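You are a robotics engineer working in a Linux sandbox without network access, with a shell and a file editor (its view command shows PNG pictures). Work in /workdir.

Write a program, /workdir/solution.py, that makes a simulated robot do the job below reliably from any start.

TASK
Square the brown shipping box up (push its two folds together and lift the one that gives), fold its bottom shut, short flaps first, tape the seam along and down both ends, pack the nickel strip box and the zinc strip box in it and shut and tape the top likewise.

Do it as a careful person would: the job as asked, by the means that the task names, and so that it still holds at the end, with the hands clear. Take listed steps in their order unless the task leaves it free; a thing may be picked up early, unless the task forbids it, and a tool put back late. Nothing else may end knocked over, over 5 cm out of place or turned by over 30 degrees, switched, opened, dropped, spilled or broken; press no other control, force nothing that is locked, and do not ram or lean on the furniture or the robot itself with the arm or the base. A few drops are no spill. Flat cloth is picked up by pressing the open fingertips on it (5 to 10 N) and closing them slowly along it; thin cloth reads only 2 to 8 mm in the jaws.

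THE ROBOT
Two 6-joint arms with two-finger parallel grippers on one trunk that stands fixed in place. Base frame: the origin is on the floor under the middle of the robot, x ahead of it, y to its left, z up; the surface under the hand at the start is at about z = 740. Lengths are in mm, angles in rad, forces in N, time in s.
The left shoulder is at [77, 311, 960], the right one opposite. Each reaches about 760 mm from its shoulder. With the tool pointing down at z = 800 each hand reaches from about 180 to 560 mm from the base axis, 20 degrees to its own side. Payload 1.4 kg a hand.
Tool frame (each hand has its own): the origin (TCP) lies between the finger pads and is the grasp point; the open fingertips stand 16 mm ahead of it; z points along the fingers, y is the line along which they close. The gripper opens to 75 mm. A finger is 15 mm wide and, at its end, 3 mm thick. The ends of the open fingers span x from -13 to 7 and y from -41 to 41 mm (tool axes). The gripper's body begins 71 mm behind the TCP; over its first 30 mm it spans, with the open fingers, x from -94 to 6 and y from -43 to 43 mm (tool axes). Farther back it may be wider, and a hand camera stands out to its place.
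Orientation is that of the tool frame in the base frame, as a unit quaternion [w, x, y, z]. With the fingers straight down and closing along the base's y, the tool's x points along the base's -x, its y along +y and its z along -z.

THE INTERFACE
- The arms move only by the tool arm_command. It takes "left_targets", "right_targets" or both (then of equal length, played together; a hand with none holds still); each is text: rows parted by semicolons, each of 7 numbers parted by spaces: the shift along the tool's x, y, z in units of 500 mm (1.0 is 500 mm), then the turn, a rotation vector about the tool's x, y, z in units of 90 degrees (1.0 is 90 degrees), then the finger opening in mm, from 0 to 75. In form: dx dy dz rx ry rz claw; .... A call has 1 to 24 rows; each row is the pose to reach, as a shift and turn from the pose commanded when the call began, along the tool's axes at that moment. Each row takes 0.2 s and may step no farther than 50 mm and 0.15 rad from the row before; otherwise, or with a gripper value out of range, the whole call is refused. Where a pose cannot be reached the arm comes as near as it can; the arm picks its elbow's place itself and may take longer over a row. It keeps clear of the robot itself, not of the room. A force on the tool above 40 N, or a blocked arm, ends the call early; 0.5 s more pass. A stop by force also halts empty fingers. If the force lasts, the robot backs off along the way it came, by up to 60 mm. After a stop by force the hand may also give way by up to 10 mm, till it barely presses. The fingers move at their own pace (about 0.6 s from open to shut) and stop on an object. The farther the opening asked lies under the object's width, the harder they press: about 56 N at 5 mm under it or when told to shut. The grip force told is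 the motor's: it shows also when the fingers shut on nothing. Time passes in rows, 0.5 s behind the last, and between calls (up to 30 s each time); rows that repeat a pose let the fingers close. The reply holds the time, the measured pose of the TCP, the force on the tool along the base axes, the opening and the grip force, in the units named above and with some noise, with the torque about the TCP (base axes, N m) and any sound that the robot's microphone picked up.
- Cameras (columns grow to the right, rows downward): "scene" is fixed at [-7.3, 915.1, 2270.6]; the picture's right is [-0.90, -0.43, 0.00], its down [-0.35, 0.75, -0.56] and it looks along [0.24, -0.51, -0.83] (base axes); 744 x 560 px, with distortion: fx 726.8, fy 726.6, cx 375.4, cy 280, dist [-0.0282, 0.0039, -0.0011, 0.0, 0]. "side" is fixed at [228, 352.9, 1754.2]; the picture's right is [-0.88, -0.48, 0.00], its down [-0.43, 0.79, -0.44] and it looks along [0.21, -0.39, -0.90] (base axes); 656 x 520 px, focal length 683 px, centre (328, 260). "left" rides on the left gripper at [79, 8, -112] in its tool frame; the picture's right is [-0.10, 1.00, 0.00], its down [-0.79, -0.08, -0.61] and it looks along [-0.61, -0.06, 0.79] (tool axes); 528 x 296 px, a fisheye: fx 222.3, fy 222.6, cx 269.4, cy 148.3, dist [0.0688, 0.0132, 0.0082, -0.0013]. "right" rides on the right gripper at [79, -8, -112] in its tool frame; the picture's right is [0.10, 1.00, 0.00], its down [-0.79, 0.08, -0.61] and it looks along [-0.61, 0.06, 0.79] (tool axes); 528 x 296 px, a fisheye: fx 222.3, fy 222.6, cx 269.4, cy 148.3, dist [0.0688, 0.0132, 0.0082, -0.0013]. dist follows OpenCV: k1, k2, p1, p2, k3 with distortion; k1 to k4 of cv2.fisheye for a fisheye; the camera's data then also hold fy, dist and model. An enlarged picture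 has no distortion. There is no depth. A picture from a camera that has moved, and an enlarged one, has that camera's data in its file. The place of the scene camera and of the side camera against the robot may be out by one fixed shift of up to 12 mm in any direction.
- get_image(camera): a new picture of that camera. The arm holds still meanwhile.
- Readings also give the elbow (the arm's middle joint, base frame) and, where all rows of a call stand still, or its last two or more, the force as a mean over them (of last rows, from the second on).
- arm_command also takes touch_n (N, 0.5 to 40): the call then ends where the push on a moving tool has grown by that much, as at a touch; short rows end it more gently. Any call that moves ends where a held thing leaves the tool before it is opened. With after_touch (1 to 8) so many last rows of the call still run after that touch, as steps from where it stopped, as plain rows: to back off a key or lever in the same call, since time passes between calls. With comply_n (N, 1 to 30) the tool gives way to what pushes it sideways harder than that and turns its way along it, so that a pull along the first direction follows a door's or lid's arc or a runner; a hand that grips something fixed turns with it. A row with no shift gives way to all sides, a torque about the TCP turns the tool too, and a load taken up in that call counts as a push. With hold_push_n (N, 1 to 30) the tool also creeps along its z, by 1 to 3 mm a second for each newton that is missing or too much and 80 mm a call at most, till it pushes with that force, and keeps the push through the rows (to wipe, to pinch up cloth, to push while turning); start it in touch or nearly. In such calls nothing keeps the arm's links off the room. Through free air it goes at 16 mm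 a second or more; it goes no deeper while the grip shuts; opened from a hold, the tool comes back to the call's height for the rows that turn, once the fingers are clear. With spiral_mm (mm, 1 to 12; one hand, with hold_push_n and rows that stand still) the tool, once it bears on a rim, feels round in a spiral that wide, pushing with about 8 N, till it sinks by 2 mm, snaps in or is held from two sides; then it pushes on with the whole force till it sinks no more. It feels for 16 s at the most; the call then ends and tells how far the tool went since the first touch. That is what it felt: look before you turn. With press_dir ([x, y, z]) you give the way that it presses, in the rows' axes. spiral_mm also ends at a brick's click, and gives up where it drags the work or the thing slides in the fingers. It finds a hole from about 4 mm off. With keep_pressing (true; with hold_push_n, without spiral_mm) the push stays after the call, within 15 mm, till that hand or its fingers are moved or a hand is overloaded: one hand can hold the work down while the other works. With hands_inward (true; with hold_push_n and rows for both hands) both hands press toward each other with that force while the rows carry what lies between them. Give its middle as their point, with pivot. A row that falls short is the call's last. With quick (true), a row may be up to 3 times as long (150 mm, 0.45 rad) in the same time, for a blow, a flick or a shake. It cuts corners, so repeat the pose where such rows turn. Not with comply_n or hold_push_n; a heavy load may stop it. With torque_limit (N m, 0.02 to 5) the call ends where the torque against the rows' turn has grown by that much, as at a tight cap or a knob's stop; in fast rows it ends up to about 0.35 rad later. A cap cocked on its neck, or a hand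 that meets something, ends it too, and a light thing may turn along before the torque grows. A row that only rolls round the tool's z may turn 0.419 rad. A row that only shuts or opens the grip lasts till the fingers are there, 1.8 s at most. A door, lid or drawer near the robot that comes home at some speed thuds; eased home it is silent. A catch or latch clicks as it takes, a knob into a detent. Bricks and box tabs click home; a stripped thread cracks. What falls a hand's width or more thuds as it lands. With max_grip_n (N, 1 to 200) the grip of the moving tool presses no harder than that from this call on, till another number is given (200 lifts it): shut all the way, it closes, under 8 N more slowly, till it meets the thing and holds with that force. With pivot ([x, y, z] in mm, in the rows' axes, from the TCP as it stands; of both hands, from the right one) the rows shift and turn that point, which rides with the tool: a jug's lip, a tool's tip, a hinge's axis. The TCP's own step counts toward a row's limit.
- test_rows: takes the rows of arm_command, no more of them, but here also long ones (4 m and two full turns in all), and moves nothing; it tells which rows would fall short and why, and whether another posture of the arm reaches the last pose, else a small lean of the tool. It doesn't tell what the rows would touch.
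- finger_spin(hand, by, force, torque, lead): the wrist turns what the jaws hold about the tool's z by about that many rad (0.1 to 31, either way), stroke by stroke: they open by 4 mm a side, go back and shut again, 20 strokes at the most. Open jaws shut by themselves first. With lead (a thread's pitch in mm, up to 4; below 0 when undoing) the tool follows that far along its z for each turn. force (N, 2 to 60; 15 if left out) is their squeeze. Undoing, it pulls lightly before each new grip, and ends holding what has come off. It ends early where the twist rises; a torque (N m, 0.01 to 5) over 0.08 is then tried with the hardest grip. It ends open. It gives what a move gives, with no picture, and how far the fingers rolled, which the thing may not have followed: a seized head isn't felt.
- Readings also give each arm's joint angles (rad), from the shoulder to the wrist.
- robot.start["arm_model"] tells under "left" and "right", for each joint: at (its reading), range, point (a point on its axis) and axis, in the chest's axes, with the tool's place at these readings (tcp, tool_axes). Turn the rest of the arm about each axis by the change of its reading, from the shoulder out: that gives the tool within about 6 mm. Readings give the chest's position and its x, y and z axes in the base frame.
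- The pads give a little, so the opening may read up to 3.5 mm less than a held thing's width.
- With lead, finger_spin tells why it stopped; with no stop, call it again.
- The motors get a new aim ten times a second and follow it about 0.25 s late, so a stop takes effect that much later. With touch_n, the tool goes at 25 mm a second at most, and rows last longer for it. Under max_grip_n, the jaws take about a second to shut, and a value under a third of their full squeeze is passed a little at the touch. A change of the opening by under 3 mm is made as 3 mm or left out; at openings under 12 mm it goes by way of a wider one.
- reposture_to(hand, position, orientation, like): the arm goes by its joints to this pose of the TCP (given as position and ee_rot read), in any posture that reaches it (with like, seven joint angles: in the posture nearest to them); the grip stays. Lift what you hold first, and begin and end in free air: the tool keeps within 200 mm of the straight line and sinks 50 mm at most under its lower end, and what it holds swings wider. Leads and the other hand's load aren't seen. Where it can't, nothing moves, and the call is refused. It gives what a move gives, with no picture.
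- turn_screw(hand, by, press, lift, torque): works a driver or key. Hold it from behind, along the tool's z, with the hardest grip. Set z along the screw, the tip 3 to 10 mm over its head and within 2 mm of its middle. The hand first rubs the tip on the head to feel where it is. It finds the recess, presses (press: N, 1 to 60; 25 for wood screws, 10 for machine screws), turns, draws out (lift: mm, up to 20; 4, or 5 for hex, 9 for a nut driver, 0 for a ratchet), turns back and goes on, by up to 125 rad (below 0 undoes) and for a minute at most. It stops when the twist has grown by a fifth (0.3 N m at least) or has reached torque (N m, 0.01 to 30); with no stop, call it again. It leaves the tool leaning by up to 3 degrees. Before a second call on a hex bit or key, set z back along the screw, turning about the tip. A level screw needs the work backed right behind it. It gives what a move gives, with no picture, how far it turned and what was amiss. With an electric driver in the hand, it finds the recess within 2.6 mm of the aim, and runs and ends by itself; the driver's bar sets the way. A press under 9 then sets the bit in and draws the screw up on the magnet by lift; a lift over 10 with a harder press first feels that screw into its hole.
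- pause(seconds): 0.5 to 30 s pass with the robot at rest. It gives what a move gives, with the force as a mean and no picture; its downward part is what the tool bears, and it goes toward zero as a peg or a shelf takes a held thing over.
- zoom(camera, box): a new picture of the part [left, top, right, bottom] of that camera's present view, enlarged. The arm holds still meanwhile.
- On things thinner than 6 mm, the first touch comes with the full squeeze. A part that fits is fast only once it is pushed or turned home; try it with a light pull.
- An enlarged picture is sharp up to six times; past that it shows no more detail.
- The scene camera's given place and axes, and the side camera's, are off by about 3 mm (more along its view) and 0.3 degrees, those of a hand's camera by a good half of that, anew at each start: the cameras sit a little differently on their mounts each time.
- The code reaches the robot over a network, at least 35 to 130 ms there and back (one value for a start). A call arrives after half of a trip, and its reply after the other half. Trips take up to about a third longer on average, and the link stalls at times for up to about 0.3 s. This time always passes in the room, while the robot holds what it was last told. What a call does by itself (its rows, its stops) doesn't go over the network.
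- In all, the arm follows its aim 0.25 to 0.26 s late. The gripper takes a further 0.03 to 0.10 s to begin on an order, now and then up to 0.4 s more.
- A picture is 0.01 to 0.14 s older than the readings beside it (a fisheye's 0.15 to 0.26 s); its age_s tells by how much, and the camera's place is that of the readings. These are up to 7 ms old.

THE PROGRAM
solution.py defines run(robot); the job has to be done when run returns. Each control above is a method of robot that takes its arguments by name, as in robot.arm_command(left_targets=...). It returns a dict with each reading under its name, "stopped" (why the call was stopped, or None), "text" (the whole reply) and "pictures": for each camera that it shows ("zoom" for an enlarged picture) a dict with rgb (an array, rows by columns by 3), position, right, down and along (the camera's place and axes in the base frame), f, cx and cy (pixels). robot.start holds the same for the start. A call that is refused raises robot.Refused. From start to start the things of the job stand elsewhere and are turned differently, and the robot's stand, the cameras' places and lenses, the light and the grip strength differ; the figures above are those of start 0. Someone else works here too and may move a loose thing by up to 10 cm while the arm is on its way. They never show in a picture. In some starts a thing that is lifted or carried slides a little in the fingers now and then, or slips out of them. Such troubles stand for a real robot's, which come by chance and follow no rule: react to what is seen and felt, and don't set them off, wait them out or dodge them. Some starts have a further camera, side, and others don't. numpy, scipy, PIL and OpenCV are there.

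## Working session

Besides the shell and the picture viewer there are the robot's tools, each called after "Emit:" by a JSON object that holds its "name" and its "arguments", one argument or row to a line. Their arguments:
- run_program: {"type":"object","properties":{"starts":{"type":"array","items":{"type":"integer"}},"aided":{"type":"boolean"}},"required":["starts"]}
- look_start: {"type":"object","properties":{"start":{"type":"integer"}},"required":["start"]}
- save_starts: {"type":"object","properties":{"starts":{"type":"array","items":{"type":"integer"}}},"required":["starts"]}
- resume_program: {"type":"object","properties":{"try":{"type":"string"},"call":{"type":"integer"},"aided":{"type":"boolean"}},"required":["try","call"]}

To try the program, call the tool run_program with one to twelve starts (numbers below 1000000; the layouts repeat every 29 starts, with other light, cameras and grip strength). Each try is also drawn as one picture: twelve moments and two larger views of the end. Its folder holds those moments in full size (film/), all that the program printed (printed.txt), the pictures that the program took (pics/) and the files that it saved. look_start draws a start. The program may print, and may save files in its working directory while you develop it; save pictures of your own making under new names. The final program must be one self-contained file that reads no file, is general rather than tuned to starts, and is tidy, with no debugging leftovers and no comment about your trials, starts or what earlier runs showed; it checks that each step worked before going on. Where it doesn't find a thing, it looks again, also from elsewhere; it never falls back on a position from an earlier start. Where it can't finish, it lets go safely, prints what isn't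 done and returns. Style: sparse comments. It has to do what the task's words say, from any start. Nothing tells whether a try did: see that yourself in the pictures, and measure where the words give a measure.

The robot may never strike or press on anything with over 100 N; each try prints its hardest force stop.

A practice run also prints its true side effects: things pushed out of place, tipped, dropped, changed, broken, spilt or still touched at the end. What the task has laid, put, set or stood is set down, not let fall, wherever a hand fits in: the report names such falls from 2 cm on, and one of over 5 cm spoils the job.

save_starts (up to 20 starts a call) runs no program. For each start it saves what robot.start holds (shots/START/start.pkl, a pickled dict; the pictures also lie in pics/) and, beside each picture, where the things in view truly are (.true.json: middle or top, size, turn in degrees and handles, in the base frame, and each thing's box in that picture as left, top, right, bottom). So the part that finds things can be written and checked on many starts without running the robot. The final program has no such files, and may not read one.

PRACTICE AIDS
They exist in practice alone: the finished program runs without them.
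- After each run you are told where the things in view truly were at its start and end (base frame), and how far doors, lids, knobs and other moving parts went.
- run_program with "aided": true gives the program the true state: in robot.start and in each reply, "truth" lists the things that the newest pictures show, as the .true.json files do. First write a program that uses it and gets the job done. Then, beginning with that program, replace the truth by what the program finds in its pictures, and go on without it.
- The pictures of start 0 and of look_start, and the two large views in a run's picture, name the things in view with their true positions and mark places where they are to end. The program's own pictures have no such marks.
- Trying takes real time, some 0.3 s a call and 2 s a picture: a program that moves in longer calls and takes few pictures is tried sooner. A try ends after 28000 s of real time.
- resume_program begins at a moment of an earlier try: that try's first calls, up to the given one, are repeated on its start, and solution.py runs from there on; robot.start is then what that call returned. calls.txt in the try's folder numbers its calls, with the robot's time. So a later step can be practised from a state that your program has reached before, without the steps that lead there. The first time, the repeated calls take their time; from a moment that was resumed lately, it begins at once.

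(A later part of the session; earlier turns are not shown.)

```bash
cd /workdir && ls && wc -l src/*.py && cat src/a_geo.py src/b_arm.py
```

```text
dev
old
pics
runs
shots
solution.py
src
start0
tools
view
  119 src/a_geo.py
  295 src/b_arm.py
  221 src/c_see.py
   63 src/d_things.py
  157 src/e_look.py
  121 src/f_moves.py
   75 src/g_plan.py
  239 src/h_job.py
 1290 total
"""Squares a flat shipping box, shuts and tapes its bottom, packs it, shuts and tapes its top."""
from functools import partial
from itertools import product

import cv2
import numpy as np
from scipy.optimize import minimize

X, Y, Z = np.eye(3)
DOWN = np.diag([-1.0, 1.0, -1.0])
TABLE = 740.0
rad, deg, norm = np.radians, np.degrees, np.linalg.norm


class Trouble(Exception):
    """A step did not have its effect."""


# ---------------------------------------------------------------- geometry

def vec(*values):
    return np.array(values, float)


def unit(v):
    return v / norm(v)


def cross(a, b):
    return np.array([a[1] * b[2] - a[2] * b[1], a[2] * b[0] - a[0] * b[2], a[0] * b[1] - a[1] * b[0]])


def sin(degrees):
    return np.sin(rad(degrees))


def cos(degrees):
    return np.cos(rad(degrees))


def wrap(degrees, period=360):
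    return (degrees + period / 2) % period - period / 2


def heading(v):
    return deg(np.arctan2(v[1], v[0]))


def rot(w):
    return cv2.Rodrigues(np.asarray(w, float))[0]


def rotvec(R):
    return cv2.Rodrigues(np.ascontiguousarray(R))[0].ravel()


def Rx(degrees):
    return rot(X * rad(degrees))


def Ry(degrees):
    return rot(Y * rad(degrees))


def Rz(degrees):
    return rot(Z * rad(degrees))


def from_quaternion(q):
    return rot(unit(vec(*q[1:]) + 1e-12) * 2 * np.arctan2(norm(q[1:]), q[0]))


def to_quaternion(R):
    w = rotvec(R) + 1e-12
    return np.r_[np.cos(norm(w) / 2), np.sin(norm(w) / 2) * unit(w)]


def aim(z, x_hint):
    z = unit(z)
    x = unit(x_hint - z * (x_hint @ z))
    return np.c_[x, cross(z, x), z]


def turn_about(axis, a, b):
    return np.arctan2(axis @ cross(a, b), a @ b - (a @ axis) * (b @ axis))


def block(centre, half, R=np.eye(3)):
    """A cuboid as four rows: its centre and its three half edges."""
    return np.vstack([centre, (R * half).T])


def placed(blocks, R, p):
    blocks = np.asarray(blocks) @ R.T
    blocks[:, 0] += p
    return blocks


def corners(blocks):
    signs = np.array([(1, *s) for s in product((-1, 0, 1), repeat=3)], float)
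    return (signs @ np.asarray(blocks)).reshape(-1, 3)


def distance(points, blocks):
    """Signed distance from each point to the nearest block."""
    half = norm(blocks[:, 1:], axis=2)
    local = (points[None] - blocks[:, :1]) @ (blocks[:, 1:] / half[..., None]).transpose(0, 2, 1)
    over = np.abs(local) - half[:, None]
    return (norm(np.maximum(over, 0), axis=2) + np.minimum(over.max(2), 0)).min(0)


def hits(origin, rays, blocks):
    inverse = np.linalg.inv(blocks[:, 1:])
    start = (origin - blocks[:, :1]) @ inverse
    step = rays @ inverse + 1e-12
    a, b = (-1 - start) / step, (1 - start) / step
    return (np.maximum(np.minimum(a, b).max(2), 0) < np.maximum(a, b).min(2)).any(0)


# ---------------------------------------------------------------- arms

JOINTS = [0, 1, 3, 4, 5, 6]
STIFFNESS = vec(80, 80, 80, 10, 10, 10)
FRICTION = rad(vec(0.35, 1.2, 1.2, 1.0, 0.9, 0.9))
TIP = vec(0, 0, 15)


class Chain:
    def __init__(self, model, chest):
        self.home = vec(*model["at"])[JOINTS]
        self.low, self.high = np.array(model["range"])[JOINTS].T
        self.axes = np.array([unit(vec(*model["axis"][i])) for i in JOINTS])
        self.points = np.array(model["point"])[JOINTS] + chest
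        self.p = vec(*model["tcp"]) + chest
        self.R = aim(vec(*model["tool_axes"][2]), vec(*model["tool_axes"][0]))
        self.wrist = self.points[5] + self.axes[5] * ((self.points[4] - self.points[5]) @ self.axes[5])

    def links(self, q):
        R, t, axes, points = np.eye(3), np.zeros(3), [], []
        for axis, point, angle in zip(self.axes, self.points, q - self.home):
            axes.append(R @ axis)
            points.append(R @ point + t)
            R = R @ rot(axis * angle)
            t = points[-1] - R @ point
        return R @ self.p + t, R @ self.R, np.array(axes), np.array(points)

    def pose(self, q):
        return self.links(q)[:2]

    def solve(self, p, R):
        """Joint angles for a pose, and how many degrees they keep from the nearest limit."""
        A, P, R = self.axes, self.points, R @ self.R.T
        wrist = p + R @ (self.wrist - self.p) - P[0]
        base = turn_about(A[0], self.wrist - P[0], wrist)
        back = rot(-base * A[0])
        wrist, R = back @ wrist + P[0], back @ R
        side = np.arccos(np.clip(R @ A[5] @ A[1], -1, 1)) - np.arccos(A[5] @ A[1])
        side *= np.sign(A[4] @ cross(A[1], A[5]))
        pitch = turn_about(A[1], rot(side * A[4]) @ A[5], R @ A[5])
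        roll = turn_about(A[5], self.R[:, 0], rot(-side * A[4]) @ rot(-pitch * A[1]) @ R @ self.R[:, 0])
        span = wrist - rot(pitch * A[1]) @ (self.wrist - P[3]) - P[1]
        upper, fore = P[2] - P[1], P[3] - P[2]
        bend = (span @ span - upper @ upper - fore @ fore) / (2 * norm(upper) * norm(fore))
        elbow = np.arccos(np.clip(bend, -1, 0.985)) - turn_about(A[1], upper, fore)
        shoulder = turn_about(A[1], upper + rot(elbow * A[1]) @ fore, span)
        q = self.home + [base, shoulder, elbow, pitch - shoulder - elbow, side, roll]
        q = rad(wrap(deg(q - (self.low + self.high) / 2))) + (self.low + self.high) / 2
        slack = min(deg(np.minimum(q - self.low, self.high - q).min()), (0.96 - bend) * 60)
        return np.clip(q, self.low, self.high), slack


class Goal:
    """Where the tool point `at` is to be, and the force that it is to exert there."""

    def __init__(self, p, R, gap=None, force=(0, 0, 0), at=TIP):
        self.p, self.R, self.gap, self.force, self.at = vec(*p), R, gap, vec(*force), vec(*at)

    @property
    def tcp(self):
        return self.p - self.R @ self.at

    def but(self, shift=0, **changes):
        goal = Goal(**{**vars(self), **changes})
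        goal.p = goal.p + shift
        return goal


def hand_parts(gap):
    """Convex pieces of a hand in its tool frame: two fingers, palm, camera and wrist."""
    finger = ((6, 15, 3), (-8, 15, 3), (6, -10, 11), (-32, -10, 11), (6, -32, 19), (-55, -32, 19), (-95, -52, 20),
              (6, -55, 24), (6, -20, 0), (-45, -20, 0), (6, -55, 0))
    wide = max(43, gap / 2 + 25)
    parts = [[(x, k * (gap / 2 + width), z) for x, z, width in finger] for k in (-1, 1)]
    parts += [list(product((-95, -45, 6), (-wide, 0, wide), (-56, -90))), list(product((35, 65, 100), (-22, 22), (-100, -138)))]
    parts += [[(-44 + 40 * cos(a), 40 * sin(a), z) for a in range(0, 360, 60) for z in (-110, -160, -205)]]
    return [np.array(part, float) for part in parts]


class Arm:
    """One arm. `error` holds its joint offsets and base shift; poses and goals are corrected by it."""

    def __init__(self, name, reply):
        self.name, self.side = name, 1 if name == "left" else -1
        self.chain = Chain(reply["arm_model"][name], vec(*reply["chest position"]))
        self.error = np.zeros(9)
        self.unload()
        self.read(reply)
        self.resync()

    def unload(self):
        self.mass, self.mass_at, self.held = 0.0, np.zeros(3), np.zeros((0, 3))

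    def read(self, reply):
        self.joints = vec(*reply[self.name + "_joint angles"])[JOINTS]
        self.gap = reply[self.name + "_finger_gap"]
        self.gripping = reply[self.name + "_grasp_force"] > 5

    def resync(self):
        self.sent, self.lead = self.chain.pose(self.joints), np.zeros(6)
        gap = self.goal.gap if hasattr(self, "goal") else 0 if self.gripping else min(self.gap, 75)
        self.q = self.joints + self.error[:6]
        self.goal = Goal(self.point(), self.pose()[1], gap)

    def pose(self, q=None):
        p, R = self.chain.pose(self.joints + self.error[:6] if q is None else q)
        return p + self.error[6:], R

    def point(self, at=TIP):
        p, R = self.pose()
        return p + R @ at

    def lag(self):
        return self.point(self.goal.at) - self.goal.p

    def solve(self, goal):
        return self.chain.solve(goal.tcp - self.error[6:], goal.R)

    def parts(self, q, gap):
        p, R, _, joints = self.chain.links(q)
        limbs = [np.array([a + (b - a) * t + 40 * d for t in (0, 0.3, 0.6, 1) for d in (X, Y, Z, -Y, -Z)])
                 for a, b in (joints[[3, 2]], joints[[2, 1]])]
        return [part + self.error[6:] for part in [h @ R.T + p for h in hand_parts(gap) + [self.held]] + limbs]

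    def body(self, q, gap):
        return np.vstack(self.parts(q, gap)[:-1])

    def command(self, goal):
        """The pose to send so that the soft joints come to rest at the goal."""
        q = self.solve(goal)[0]
        self.lead = np.clip(self.lead + (q - self.q) / 0.004, -1, 1)
        self.q, self.goal = q, goal
        p, R, axes, points = self.chain.links(q)
        torque = np.cross(axes, p + R @ goal.at - points) @ goal.force
        torque += np.cross(axes, p + R @ self.mass_at - points) @ Z * 9.81 * self.mass
        q = q - self.error[:6] + self.lead * FRICTION + torque / 1000 / STIFFNESS
        return self.chain.pose(np.clip(q, self.chain.low + 0.005, self.chain.high - 0.005))

    def push(self):
        """The force at the tool point, from how far it is held off its goal."""
        p, R, axes, points = self.chain.links(self.q)
        J = np.cross(axes, p + R @ self.goal.at - points)
        return self.goal.force - np.linalg.solve(J.T @ (J / STIFFNESS[:, None]) / 1000, self.lag())


def between(p0, R0, p1, R1, t):
    return p0 + (p1 - p0) * t, rot(rotvec(R1 @ R0.T) * t) @ R0


def pieces(*ratios):
    return max(1, int(np.ceil(max(ratios) - 1e-6)))


def worst(margins):
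    return -4 * np.log(np.exp(-np.clip(np.hstack(margins), -1000, 45) / 4).sum())


def best_of(options, margins):
    return max(options, key=lambda option: worst(margins(option)))


def optimum(options, steps, margins):
    """The best that a local search finds from the three best options."""
    def cost(x):
        return -worst(margins(vec(*x)))

    results = [minimize(cost, x, method="Nelder-Mead", options={"maxfev": 120, "initial_simplex": np.vstack([x, x + np.diag(steps)])})
               for x in sorted(options, key=cost)[:3]]
    return min(results, key=lambda result: result.fun).x


class Arms:
    def __init__(self, robot):
        self.robot = robot
        self.left, self.right = Arm("left", robot.start), Arm("right", robot.start)
        self.both = (self.left, self.right)
        self.sounds = ""
        self.obstacles = {"shelf": [block((20, 0, 868), (140, 480, 28)), block((0, 0, 1200), (45, 45, 310))],
                          "table": [block((400, 0, TABLE - 100), (900, 1200, 100))]}

    def call(self, control, **arguments):
        reply = getattr(self.robot, control)(**arguments)
        if "left_position" in reply:
            for arm in self.both:
                arm.read(reply)
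        self.sounds += str(reply.get("heard") or "")
        return reply

    def wait(self, seconds):
        for _ in range(pieces(seconds / 30)):
            self.call("pause", seconds=seconds / pieces(seconds / 30))

    def move(self, paths, step=30, turn=0.1, hold=1):
        """Leads each arm's tool through its goals, in step with the other."""
        paths = {arm: [path] if isinstance(path, Goal) else path for arm, path in paths.items()}
        rows = {arm: [] for arm in paths}
        for i in range(max(map(len, paths.values()))):
            legs = {}
            for arm, path in paths.items():
                b, a = path[min(i, len(path) - 1)], arm.goal
                legs[arm] = a.but(p=a.tcp + a.R @ b.at), b.but(gap=a.gap if b.gap is None else b.gap)
            n = max(pieces(norm(b.p - a.p) / step, norm(rotvec(b.R @ a.R.T)) / turn, norm(b.force - a.force) / 2.5)
                    for a, b in legs.values())
            for t in np.arange(1, n + 1) / n:
                poses = {}
                for arm, (a, b) in legs.items():
                    goal = Goal(*between(a.p, a.R, b.p, b.R, t), b.gap, a.force + (b.force - a.force) * t, b.at)
                    poses[arm] = (*(rows[arm][-1][:2] if rows[arm] else arm.sent), *arm.command(goal))
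                m = max(pieces(norm(p1 - p0) / 48, norm(rotvec(R1 @ R0.T)) / 0.145) for p0, R0, p1, R1 in poses.values())
                for arm in paths:
                    rows[arm] += [(*between(*poses[arm], (j + 1) / m), arm.goal.gap) for j in range(m)]
        self.send({arm: r + r[-1:] * hold for arm, r in rows.items()})

    def send(self, rows):
        count = max(map(len, rows.values()))
        size = pieces(count / pieces(count / 24))
        for i in range(0, count, size):
            targets = {}
            for arm, part in rows.items():
                p0, R0 = arm.sent
                lines = [np.r_[R0.T @ (p - p0) / 500, rotvec(R0.T @ R) / (np.pi / 2), gap] for p, R, gap in part[i:i + size]]
                targets[arm.name + "_targets"] = "; ".join(" ".join("%.5f" % v for v in line) for line in lines)
                arm.sent = part[i:i + size][-1][:2]
            stopped = self.call("arm_command", **targets)["stopped"]
            if stopped:
                for arm in rows:
                    arm.resync()
                raise Trouble("a move was stopped: %s" % stopped)

    def grip(self, arm, gap):
        self.move({arm: arm.goal.but(gap=gap)}, hold=4)

    def anchor(self, arm):
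        """Makes the commanded pose exactly known; for use in free air."""
        p, R = arm.chain.pose(arm.joints)
        try:
            self.call("reposture_to", hand=arm.name, position=p.tolist(), orientation=to_quaternion(R).tolist(),
                      like=np.insert(arm.joints, 2, 0).tolist())
        except self.robot.Refused:
            pass
        arm.resync()
        arm.sent = p, R

    def clearance(self, arm, postures, gap=None, ignore=()):
        gap = max(arm.gap, arm.goal.gap) if gap is None else gap
        points = np.vstack([arm.body(q, gap) for q in postures])
        room = distance(points, np.vstack([b for name, b in self.obstacles.items() if name not in ignore]))
        if "arm" not in ignore:
            other = self.right if arm is self.left else self.left
            room = np.minimum(room, norm(points[:, None] - other.body(other.q, other.gap), axis=2).min(1) - 30)
        return room.reshape(len(postures), -1).min(1)

    def margins(self, arm, goals, ignore=(), held=None):
        """How far the goals keep from joint limits and from obstacles, both in about millimetres."""
        postures, slacks = zip(*map(arm.solve, goals))
        before, arm.held = arm.held, arm.held if held is None else held
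        room = self.clearance(arm, postures, max(goal.gap or 0 for goal in goals), ignore)
        arm.held = before
        return np.r_[2 * np.array(slacks), room]

    def home(self, arm):
        return Goal((290, 330 * arm.side, 1000), Ry(-15) @ DOWN)

    def travel(self, arm, goal, hold=1):
        """Goes to a goal by the joints, over or round what is in the way."""
        def detours(g):
            away = unit(arm.chain.points[0] * (1, 1, 0) - g.p * (1, 1, 0))
            shifts = (70 * Z, -70 * g.R[:, 2], 150 * Z + 30 * away, 60 * Z + 90 * away, 230 * Z + 70 * away)
            return [[]] + [[q] for q, slack in (arm.solve(g.but(s)) for s in shifts) if slack > -12]

        def steps(route):
            return [a + (b - a) * t for a, b in zip(route, route[1:])
                    for n in [pieces(np.abs(b - a).max() / 0.09)] for t in np.arange(1, n + 1) / n]

        end, home = arm.solve(goal)[0], arm.solve(self.home(arm))[0]
        gap = max(arm.gap, arm.goal.gap if goal.gap is None else goal.gap)
        routes = [[arm.q, *a, *m, *b, end] for m in ([], [home]) for a in detours(arm.goal) for b in detours(goal)]
        routes.sort(key=lambda route: np.abs(np.diff(route, axis=0)).max(1).sum() + 0.05 * len(route))
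        near = np.minimum(self.clearance(arm, [arm.q, end], gap), 25) - 2
        best, best_room = None, -np.inf
        for path in map(steps, routes):
            rise = 3 * np.arange(len(path))
            room = (self.clearance(arm, path, gap) - np.minimum(22, np.minimum(near[0] + rise, near[1] + rise[::-1]))).min()
            if room > best_room:
                best, best_room = path, room
            if room >= 0:
                break
        way = [Goal(*arm.pose(q), goal.gap, at=(0, 0, 0)) for q in best[:-1]]
        self.move({arm: way + [goal]}, step=48, turn=0.145, hold=hold)

    def park(self, *arms):
        for arm in arms or self.both:
            self.travel(arm, self.home(arm))
```

```bash
cd /workdir && cat src/c_see.py src/d_things.py src/e_look.py
```

```text
# ---------------------------------------------------------------- seeing

# Each colour as a depth in u = log(R/G), v = log(B/G): positive inside.
COLOURS = {
    "card": lambda u, v: np.minimum(u - v - 0.35, 0.45 - u - v),
    "red": lambda u, v: np.minimum(u - 0.55, u + v - 0.4),
    "nickel": lambda u, v: np.minimum(v - u - 0.42, -0.17 - u),
    "zinc": lambda u, v: np.minimum(-0.55 - u - v, -0.25 - u),
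    "table": lambda u, v: np.minimum(np.minimum(-0.1 - u - v, 0.5 + u + v), 0.3 - np.abs(u - v)),
}
CARD_CHROMA = vec(0.27, -0.33)
# Spreads of the six joint offsets, the base shift, and the camera's shift and turn on its mount.
HAND_ERROR = np.r_[rad([0.5, 0.7, 0.7, 2.5, 2.5, 2.5]), [0.8] * 3, [1.7] * 3, rad([0.17] * 3)]
HAND_PLAY = np.r_[rad([0.08, 0.12, 0.12, 0.3, 0.35, 0.3]), [0.5] * 3, [0.1] * 3, rad([0.03] * 3)]
FIXED_ERROR = np.r_[[0] * 9, [8] * 3, rad([0.3] * 3)]
FIXED_PLAY = FIXED_ERROR / 4


class Eye:
    def __init__(self, name, arm=None):
        self.name, self.arm, self.mount_error, self.cast = name, arm, np.zeros(6), np.zeros(2)
        self.play = HAND_PLAY if arm else FIXED_PLAY
        self.spread = np.diag(HAND_ERROR if arm else FIXED_ERROR)
        if arm:  # the readings are true near the middle of an arm's reach
            p, _, axes, points = arm.chain.links(arm.chain.solve(vec(300, 300 * arm.side, 800), DOWN)[0])
            self.spread[6:9, :6] = -np.cross(axes, p - points).T * HAND_ERROR[:6]

    @property
    def error(self):
        return np.r_[self.arm.error if self.arm else np.zeros(9), self.mount_error]

    @error.setter
    def error(self, values):
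        self.mount_error = values[9:]
        if self.arm:
            self.arm.error = values[:9]


class View:
    def __init__(self, eye, picture, arms):
        self.eye, self.lens = eye, {k: v for k, v in picture.items() if k != "rgb"}
        self.p, self.R = vec(*picture["position"]), aim(vec(*picture["along"]), vec(*picture["right"]))
        if eye.arm:
            self.joints = eye.arm.joints
            p, R = eye.arm.chain.pose(self.joints)
            self.mount = R.T @ (self.p - p), R.T @ self.R
        else:
            self.mount = self.p, self.R
        self.settle(eye.error)
        rgb = cv2.GaussianBlur(picture["rgb"].astype(np.float32), (0, 0), 0.8) + 4
        self.chroma, self.light = np.log(rgb[..., ::2] / rgb[..., 1:2]), rgb.max(2)
        hidden = np.zeros(rgb.shape[:2], np.uint8)
        for arm in arms:
            for i, part in enumerate(arm.parts(arm.joints + arm.error[:6], arm.gap)):
                part = part[(part - self.p) @ self.R[:, 2] > 0.1 * norm(part - self.p, axis=1)]
                if len(part) > 2 and (arm is not eye.arm or i < 3):
                    cv2.fillConvexPoly(hidden, cv2.convexHull(np.int32(self.project(part))), 1)
        self.clear = (cv2.dilate(hidden, np.ones((7, 7))) == 0) & (cv2.erode(self.light, np.ones((3, 3))) > 14)

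    def settle(self, error):
        """Sets the camera's pose for these errors; returns how it shifts and turns with each."""
        p, R, J = np.zeros(3), np.eye(3), np.zeros((6, 15))
        if self.eye.arm:
            p, R, axes, points = self.eye.arm.chain.links(self.joints + error[:6])
            J[:3, :6], J[3:, :6] = np.cross(axes, p + R @ self.mount[0] - points).T, axes.T
        J[:3, 6:9], J[:3, 9:12], J[3:, 12:] = np.eye(3), R, R
        self.p, self.R = p + error[6:9] + R @ (self.mount[0] + error[9:12]), R @ rot(error[12:]) @ self.mount[1]
        return J

    def project(self, points):
        lens, local = self.lens, (points - self.p) @ self.R
        if lens.get("model") == "fisheye":
            r = norm(local[:, :2], axis=1) + 1e-9
            a = np.minimum(np.arctan2(r, local[:, 2]), 1.5)
            flat = local[:, :2] * (a * np.polyval([*lens["dist"][::-1], 1], a * a) / r)[:, None]
        else:
            k1, k2, p1, p2, k3 = lens.get("dist", np.zeros(5))
            x, y = np.clip(local[:, :2] / np.maximum(local[:, 2:], 1), -1.5, 1.5).T
            r = x * x + y * y
            gain = np.polyval([k3, k2, k1, 1], r) + 2 * p1 * y + 2 * p2 * x
            flat = np.c_[x * gain + p2 * r, y * gain + p1 * r]
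        return flat * (lens["f"], lens.get("fy", lens["f"])) + (lens["cx"], lens["cy"])

    def depth(self, colour):
        """How far inside a colour each pixel is; NaN where the robot is in the way."""
        u, v = np.moveaxis(self.chroma - self.eye.cast, 2, 0)
        return np.where(self.clear, COLOURS[colour](u, v), np.nan).astype(np.float32)

    def outline(self, blocks, spacing):
        """Points on the silhouette of the blocks: block index, place in it, pixel and outward normal."""
        index, place, along = [], [], []
        for i, j in product(range(len(blocks)), range(3)):
            n = int(2 * norm(blocks[i, j + 1]) / spacing + 0.5)
            for a, b, t in product((-1, 1), (-1, 1), (np.arange(n) + 0.5) / max(n, 1) * 2 - 1):
                index.append(i)
                place.append((1, *np.roll((t, a, b), j)))
                along.append(unit(blocks[i, j + 1]))
        index, place = np.array(index), np.array(place)
        points = np.einsum("nk,nkd->nd", place, blocks[index])
        rays = points - self.p
        out = np.cross(rays, along)
        out *= (0.3 * norm(rays, axis=1) / self.lens["f"] / (norm(out, axis=1) + 1e-9))[:, None]
        plus, minus = hits(self.p, rays + out, blocks), hits(self.p, rays - out, blocks)
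        keep = plus != minus
        points, out = points[keep], (out * np.where(plus, -1, 1)[:, None])[keep]
        pixels = self.project(points)
        tangent = self.project(points + np.array(along)[keep]) - pixels
        normal = tangent[:, ::-1] * (1, -1) / (norm(tangent, axis=1)[:, None] + 1e-9)
        normal *= np.sign(((self.project(points + out) - pixels) * normal).sum(1))[:, None]
        return index[keep], place[keep], pixels, normal


def sample(image, pixels):
    if not pixels.size:
        return np.zeros(pixels.shape[:2])
    pixels = pixels.astype(np.float32)
    return cv2.remap(image, pixels[..., 0], pixels[..., 1], cv2.INTER_LINEAR, borderValue=np.nan)


def edge_offsets(depth, pixels, normals, reach):
    """Along each normal, how far off the colour ends; NaN where it doesn't, and whether it was in view."""
    t = np.arange(-reach - 2, reach + 3)
    d = sample(depth, pixels[:, None] + normals[:, None] * t[:, None])
    ends = (d[:, :-3] > 0) & (d[:, 1:-2] > 0) & (d[:, 2:-1] <= 0) & (d[:, 3:] <= 0)
    offsets = np.where(ends, t[1:-2] + d[:, 1:-2] / np.maximum(d[:, 1:-2] - d[:, 2:-1], 1e-6), np.inf)
    offsets = offsets[np.arange(len(d)), np.abs(offsets).argmin(1)]
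    return np.where(np.isinf(offsets), np.nan, offsets), np.isfinite(d[:, reach:reach + 5]).all(1)


class Fit:
    """Fits a shape's silhouette to the edges of its colour in some views, with the play of each camera.

    `x` are the shape's parameters, `spread` how well they are known, `score` the share of the outline that fits.
    With `calibrate`, the errors of the arms and cameras are found along with them."""

    def __init__(self, shape, x, spread, views, colour, calibrate=False, reaches=(24, 16, 10, 6, 4, 3, 3), spacing=9):
        x, spread, n = vec(*x), vec(*spread), len(x)
        eyes = list(dict.fromkeys(view.eye for view in views)) if calibrate else []
        size = n + 15 * (len(views) + len(eyes))
        maps = np.zeros((len(views), 15, size))
        for i, view in enumerate(views):
            maps[i, :, n + 15 * i:n + 15 * i + 15] = np.diag(view.eye.play)
            if calibrate:
                j = n + 15 * (len(views) + eyes.index(view.eye))
                maps[i, :, j:j + 15] = view.eye.spread
        depths, z = [view.depth(colour) for view in views], np.zeros(size)
        for reach in reaches:
            now = x + z[:n] * spread
            blocks = shape(now)
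            changes = np.array([shape(now + 0.01 * d) - blocks for d in np.diag(spread)]) * 100
            H, g, self.counts = np.eye(size), -z, []
            for view, depth, A in zip(views, depths, maps):
                twist = view.settle(A @ z + (0 if calibrate else view.eye.error)) @ A
                index, place, pixels, normals = view.outline(blocks, spacing)
                offsets, shown = edge_offsets(depth, pixels, normals, reach)
                found = np.isfinite(offsets)
                self.counts.append(((np.abs(offsets[shown]) < 2).sum(), shown.sum()))
                index, place, pixels, normals, offsets = (a[found] for a in (index, place, pixels, normals, offsets))
                points = np.einsum("nk,nkd->nd", place, blocks[index])
                slope = np.stack([((view.project(points + d) - pixels) * normals).sum(1) for d in np.eye(3)], 1)
                J = -np.c_[slope, np.cross(points - view.p, slope)] @ twist
                J[:, :n] = np.einsum("nk,pnkd,nd->np", place, changes[:, index], slope)
                weight = 1 / (1 + (offsets * 4 / reach) ** 2) / (0.8 + reach / 8) ** 2
                H, g = H + (J.T * weight) @ J, g + (J.T * weight) @ offsets
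            z = z + np.linalg.solve(H, g)
        self.x, self.spread = x + z[:n] * spread, np.sqrt(np.diag(np.linalg.inv(H))[:n]) * spread
        self.blocks = shape(self.x)
        self.matched, shown = np.sum(self.counts, axis=0)
        self.score = self.matched / max(shown, 15)
        self.play = norm(z[n:n + 15 * len(views)].reshape(-1, 15), axis=1)
        self.errors = {eye: eye.spread @ e for eye, e in zip(eyes, z[size - 15 * len(eyes):].reshape(-1, 15))}
        for view in views:
            view.settle(view.eye.error)


CELL, MARGIN = 5, 60
GRID = np.stack(np.meshgrid(np.arange(0, 900, CELL), np.arange(-800, 600, CELL), indexing="ij"), 2)


def plan_view(views, colour, height):
    """How many of the views show a colour at each point of a level grid."""
    points = np.dstack([GRID, np.full(GRID.shape[:2], height)]).reshape(-1, 3)
    return sum(np.float32(sample(view.depth(colour), view.project(points).reshape(GRID.shape)) > 0) for view in views)


def best_place(points, images, yaws, near, within):
    """The place and turn on the grid at which the points, each on its image, gather most."""
    far, best = 1e4 * (norm(GRID - vec(*near), axis=2) > within), (-np.inf, None)
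    for yaw in yaws:
        total = -far
        for (i, j), image in zip(np.round((points @ Rz(yaw).T)[:, :2] / CELL).astype(int) + MARGIN, images):
            total = total + image[i:i + GRID.shape[0], j:j + GRID.shape[1]]
        if total.max() > best[0]:
            best = total.max(), vec(*GRID.reshape(-1, 2)[total.argmax()], yaw)
    return best[1]


def search(blocks, views, colour, yaws, near=(400, -100), within=480):
    """Where on the table most of a shape shows its colour."""
    pitch = norm(np.ptp(corners(blocks), axis=0)) / 14
    points = np.vstack([b[0] + np.array(list(product(*[np.linspace(-0.9, 0.9, 2 + int(2 * norm(h) / pitch))
                                                       for h in b[1:]]))) @ b[1:] for b in blocks])
    points = points[np.unique(np.round(points / pitch * 2), axis=0, return_index=True)[1]]
    heights = TABLE + np.round(points[:, 2] / 12) * 12
    votes = {z: np.pad(plan_view(views, colour, z) - plan_view(views, "table", z) / 2, MARGIN) for z in np.unique(heights)}
    return best_place(points, [votes[z] for z in heights], yaws, near, within)


def find_table(views, seed):
    """The table's bounds, and the place of the leaflet that hides its far part."""
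    green = np.uint8(plan_view(views, "table", TABLE) > 1)
    solid = cv2.morphologyEx(green, cv2.MORPH_OPEN, np.ones((5, 5)))
    count, labels = cv2.connectedComponents(cv2.dilate(solid, np.ones((9, 9))))
    solid *= np.isin(labels, labels[norm(GRID - seed[:2], axis=2) < 260]).astype(np.uint8)
    rows, columns = np.flatnonzero(solid.sum(1) > 16), np.flatnonzero(solid.sum(0) > 16)
    bounds = GRID[rows[[0, -1]], columns[[0, -1]]]
    rim = [(vec(0, y, 0), -X) for y in range(-200, 201, 10)] + [(vec(x, 210 * k, 0), Y * k) for x in range(10, 70, 10) for k in (-1, 1)]
    points = np.array([p + out * d for d in (6, 16, -6, -16) for p, out in rim])
    image = np.pad(np.float32(green), MARGIN)
    images = [image] * (2 * len(rim)) + [-2 * image] * (2 * len(rim))
    return bounds, best_place(points, images, range(-24, 25, 2), (620, bounds[:, 1].mean() + 80), 220)
# ---------------------------------------------------------------- the things

LONG, SHORT, CARD, FLAP = 200.0, 140.0, 3.5, 70.4
HINGE = (46.0, 42.0)  # of the long and short flaps, from the middle of the walls
FLAP_WIDTH = (195.0, 132.0)


def carton(shear=90, upper=(0, 0, 0, 0), lower=(0, 0, 0, 0)):
    """Walls and flaps about the middle of the box, x along the long walls; sides in the order -y, +x, +y, -x."""
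    edges = [LONG * X, SHORT * vec(cos(shear), sin(shear), 0)]
    blocks = []
    for i in range(4):
        sign, kind = 1 if i < 2 else -1, i % 2
        along = unit(edges[kind]) * sign
        out = cross(along, Z)
        middle = edges[1 - kind] * (sign if kind else -sign) / 2 + out * CARD / 2
        blocks.append([middle, edges[kind] / 2 + along, out * CARD / 2, Z * HINGE[kind]])
        for end, angle in ((1, upper[i]), (-1, lower[i])):
            tip = Z * end * cos(angle) - out * sin(angle)
            blocks.append([middle + Z * end * HINGE[kind] + tip * FLAP / 2, along * FLAP_WIDTH[kind] / 2,
                           cross(along, tip) * CARD / 2, tip * FLAP / 2])
    return np.array(blocks)


def lying(shear=2.3):
    """The box on a long wall, its bottom towards -x; the origin is under the middle of that wall."""
    blocks = carton(shear)
    blocks[:, 0] += vec(cos(shear), sin(shear), 0) * SHORT / 2 + Y * CARD
    return blocks @ np.c_[-Y, Z, -X].T


def on_table(blocks, x):
    return placed(blocks, Rz(x[2]), vec(x[0], x[1], TABLE))


RISE = {"bottom": HINGE[0] + FLAP, "top": HINGE[0] + 1}
RIM = {end: TABLE + rise + HINGE[0] for end, rise in RISE.items()}


def lying_box(x):
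    """x: place, turn and shear."""
    return on_table(lying(*x[3:]), x)


def standing_box(x, end):
    """The box with that end up. x: place, turn of the long walls, shear and the four upper flaps' angles."""
    x = np.r_[x, (90, 0, 0, 0, 0)[len(x) - 3:]]
    return on_table(placed(carton(x[3], x[4:], [90 * (end == "top")] * 4), np.eye(3), Z * RISE[end]), x)


def disc(centre, radius, half):
    return [block(centre, (radius * cos(15), radius * sin(15), half), Rz(a)) for a in range(0, 180, 30)]


STRIP = np.array([block((0, 0, 18), (50, 26, 18))])
# The gun as it lies, x towards its head: the red handle and hub, then all of it.
GUN_RED = np.array([block((-88, -16.5, 29), (64, 10, 15)), *disc((36, 9.5, 54.5), 36, 1)])
GUN = np.array([GUN_RED[0], *disc((37, 9, 29), 54, 29)[::2], block((105, -42, 29), (50, 21, 29))])
ROLLER = vec(141.5, -50.5, 29)
# The leaflet's sloping face and what is behind it, from the middle of its foot.
LEAFLET = np.array([block(Ry(20) @ vec(40, 0, 141), (40, 212, 141), Ry(20))])


# ---------------------------------------------------------------- looking about

CAMERA = vec(79, 0, -112)
# Camera places and picture headings that between them show each joint's offset.
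SURVEY = {"right": [((220, -300, 1080), 90), ((380, -100, 1080), 90), ((150, -200, 1160), 90),
                    ((150, -200, 1080), 270), ((300, -200, 1080), 270), ((380, -200, 1080), 300)],
          "left": [((300, 200, 1020), 60), ((380, 100, 1080), 60), ((220, 0, 1080), 60),
                   ((220, -100, 1080), 210), ((300, -100, 1080), 240), ((300, 100, 1080), 240)]}
LOOSE = {"gun": (GUN_RED, GUN, "red", 360), "nickel": (STRIP, STRIP, "nickel", 180), "zinc": (STRIP, STRIP, "zinc", 180)}


def viewpoint(place, target, up=180, gap=None):
    """The goal that puts the hand's camera at a place, with the target clear of the fingers."""
    return Goal(place, aim(vec(*target) - place, vec(cos(up), sin(up), 0)) @ Ry(24), gap, at=CAMERA)


class Watcher(Arms):
    def __init__(self, robot):
        super().__init__(robot)
        self.eyes = {arm: Eye(arm.name, arm) for arm in self.both}
        self.eyes["scene"] = Eye("scene")
        self.places = {}
        self.obstacles["leaflet"] = [block((820, 0, 880), (270, 900, 140))]
        self.obstacles["box"] = [block((400, 0, TABLE), (900, 900, 80))]

    def look(self, who):
        eye = self.eyes[who]
        return View(eye, self.call("get_image", camera=eye.name)["pictures"][eye.name], self.both)

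    def look_from(self, arm, goal):
        self.travel(arm, goal, hold=2)
        return self.look(arm)

    def calibrate(self):
        """Learns the arms' and cameras' errors from many views of the flat carton; returns the views."""
        self.park()
        views = [self.look(who) for who in self.eyes]
        x = search(lying(), views, "card", range(-90, 90, 6))
        target = lying_box(x)[:, 0].mean(0)
        views = []
        for arm in self.both:
            goals = [viewpoint(place, target, up) for place, up in SURVEY[arm.name]]
            views += [self.look_from(arm, goal) for goal in goals if arm.solve(goal)[1] > 0]
            views.append(self.look_from(arm, viewpoint((240, 330 * arm.side - 120, 1120), (430, 310 * arm.side - 140, TABLE))))
            self.park(arm)
        views.append(self.look("scene"))
        fit = Fit(lying_box, x, (30, 30, 8), views, "card", calibrate=True)
        self.log("calibration", fit.x, fit.score, fit.play.max())
        if fit.score < 0.7 or fit.play.max() > 4.5 or any(good < 0.35 * shown for good, shown in fit.counts if shown > 80):
            raise Trouble("the views of the flat box do not agree")
        inside = corners(fit.blocks * vec(1, 0.8, 0.8, 0.8)[:, None])
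        for eye, error in fit.errors.items():
            eye.error, samples = error, []
            for view in (view for view in views if view.eye is eye):
                view.settle(error)
                pixels = view.project(inside)[None]
                samples.append(sample(view.chroma, pixels)[sample(view.depth("card"), pixels) > 0])
            if sum(map(len, samples)) > 20:
                eye.cast = np.median(np.vstack(samples), axis=0) - CARD_CHROMA
        for arm in self.both:
            arm.resync()
        self.places["box"] = facing(fit.x, views)
        return views

    def survey(self):
        views = self.calibrate()
        self.bounds, self.leaflet = find_table(views, self.places["box"])
        self.obstacles["leaflet"] = on_table(LEAFLET, self.leaflet)
        self.obstacles["box"] = lying_box(self.places["box"])
        for name in LOOSE:
            self.note(name, self.fit_loose(name, views).x)

    def note(self, name, x):
        self.places[name] = x
        self.obstacles[name] = on_table(LOOSE[name][1], x)

    def gaze(self, arm, target, offsets):
        """A view of the target from the best of some offsets; their y is towards the arm's side."""
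        goals = [viewpoint(target + vec(x, y * arm.side, z), target, 180 - turn * arm.side)
                 for x, y, z in offsets for turn in (0, 30, 60, -30)]
        return self.look_from(arm, best_of(goals, lambda goal: np.minimum(self.margins(arm, [goal]), 35)))

    def fit_loose(self, name, views, x=None):
        shape, _, colour, period = LOOSE[name]
        if x is None:
            x = search(shape, views, colour, range(0, period, 6), (450, self.bounds[:, 1].mean()), 450)
        fit = Fit(lambda x: on_table(shape, x), x, (10, 10, 8), views, colour, reaches=(12, 8, 6, 4, 3, 3), spacing=5)
        fit.good = fit.score > 0.55 and fit.matched > 25
        self.log(name, fit.x, fit.score, fit.matched)
        return fit

    def find_loose(self, name):
        """Looks at the gun or a strip box from above; if it isn't there, looks for it from farther off."""
        arm = self.right if name == "gun" else self.left
        for height in (260, 380, 330):
            x = self.places[name]
            offsets = [(dx, dy, height) for dx in (-70, -140, 0, -210) for dy in (0, 80)]
            views = [self.gaze(arm, vec(x[0], x[1], TABLE + 25), offsets), self.look("scene")]
            fit = self.fit_loose(name, views, x)
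            if not fit.good:
                fit = self.fit_loose(name, views)
            self.note(name, fit.x)
            if fit.good and norm(fit.x[:2] - x[:2]) < 60:
                return fit.x
        raise Trouble("the %s was not found" % name)

    def fit_box(self, shape, x, spread, views):
        fit = Fit(shape, x, spread, views, "card")
        fit.good = fit.score > 0.65 and fit.matched > 60
        self.log("box", fit.x, fit.score, fit.matched, fit.play)
        return fit

    def find_box(self, shape, x, spread, arms=None):
        """Looks at the box from both sides; if it isn't as expected, searches and looks again from higher up."""
        self.obstacles["box"] = shape(x)
        for height in (1120, 1170):
            target = corners(shape(x)).mean(0)
            offsets = [(dx, dy, height - target[2]) for dx in (-130, -190, -70) for dy in (190, 250)]
            views = [self.gaze(arm, target, offsets) for arm in arms or self.both] + [self.look("scene")]
            fit = self.fit_box(shape, x, spread, views)
            if not fit.good:
                blocks = placed(shape(np.r_[0, 0, 0, x[3:]]), np.eye(3), -TABLE * Z)
                x = np.r_[search(blocks, views, "card", x[2] + np.arange(-48, 49, 6), x[:2], 200), x[3:]]
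                fit = self.fit_box(shape, x, spread, views)
            if fit.good:
                self.places["box"], self.obstacles["box"], self.box_shape = fit.x, fit.blocks, shape
                return fit.x
        raise Trouble("the box was not found as it should be")

    def confirm_box(self, *arms):
        """A last look before touching the box, to see that it is still where it was."""
        x = self.places["box"]
        fit = Fit(lambda y: self.box_shape(np.r_[y, x[3:]]), x[:3], (4, 4, 2), [self.look(who) for who in (*arms, "scene")],
                  "card", reaches=(10, 6, 4, 3))
        self.log("confirm", fit.x - x[:3], fit.score, fit.counts)
        if fit.score < 0.45 or norm(fit.x[:2] - x[:2]) > 9:
            raise Trouble("the box has been moved")

    def log(self, *a):
        pass


def facing(x, views):
    """The flat carton's place or its half turn, whichever has a dark slot between the upper flaps."""
    def slot(x):
        points = np.array([(along * k, across - 40, 9) for across in range(-12, 13, 2) for along in range(60, 110, 5) for k in (-1, 1)])
        points = points @ Rz(x[2]).T + (*x[:2], TABLE)
        total = 0
        for view in views:
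            light = sample(np.where(view.clear, np.log(view.light), np.nan), view.project(points)[None]).reshape(13, -1)
            total += np.nansum(np.minimum(light[0], light[-1]) - light[4:9].min(0))
        return total

    x = max(x, vec(*(x[:2] - 140 * Rz(x[2])[:2, 1]), x[2] + 180), key=slot)
    return vec(*x[:2], wrap(x[2]))
```

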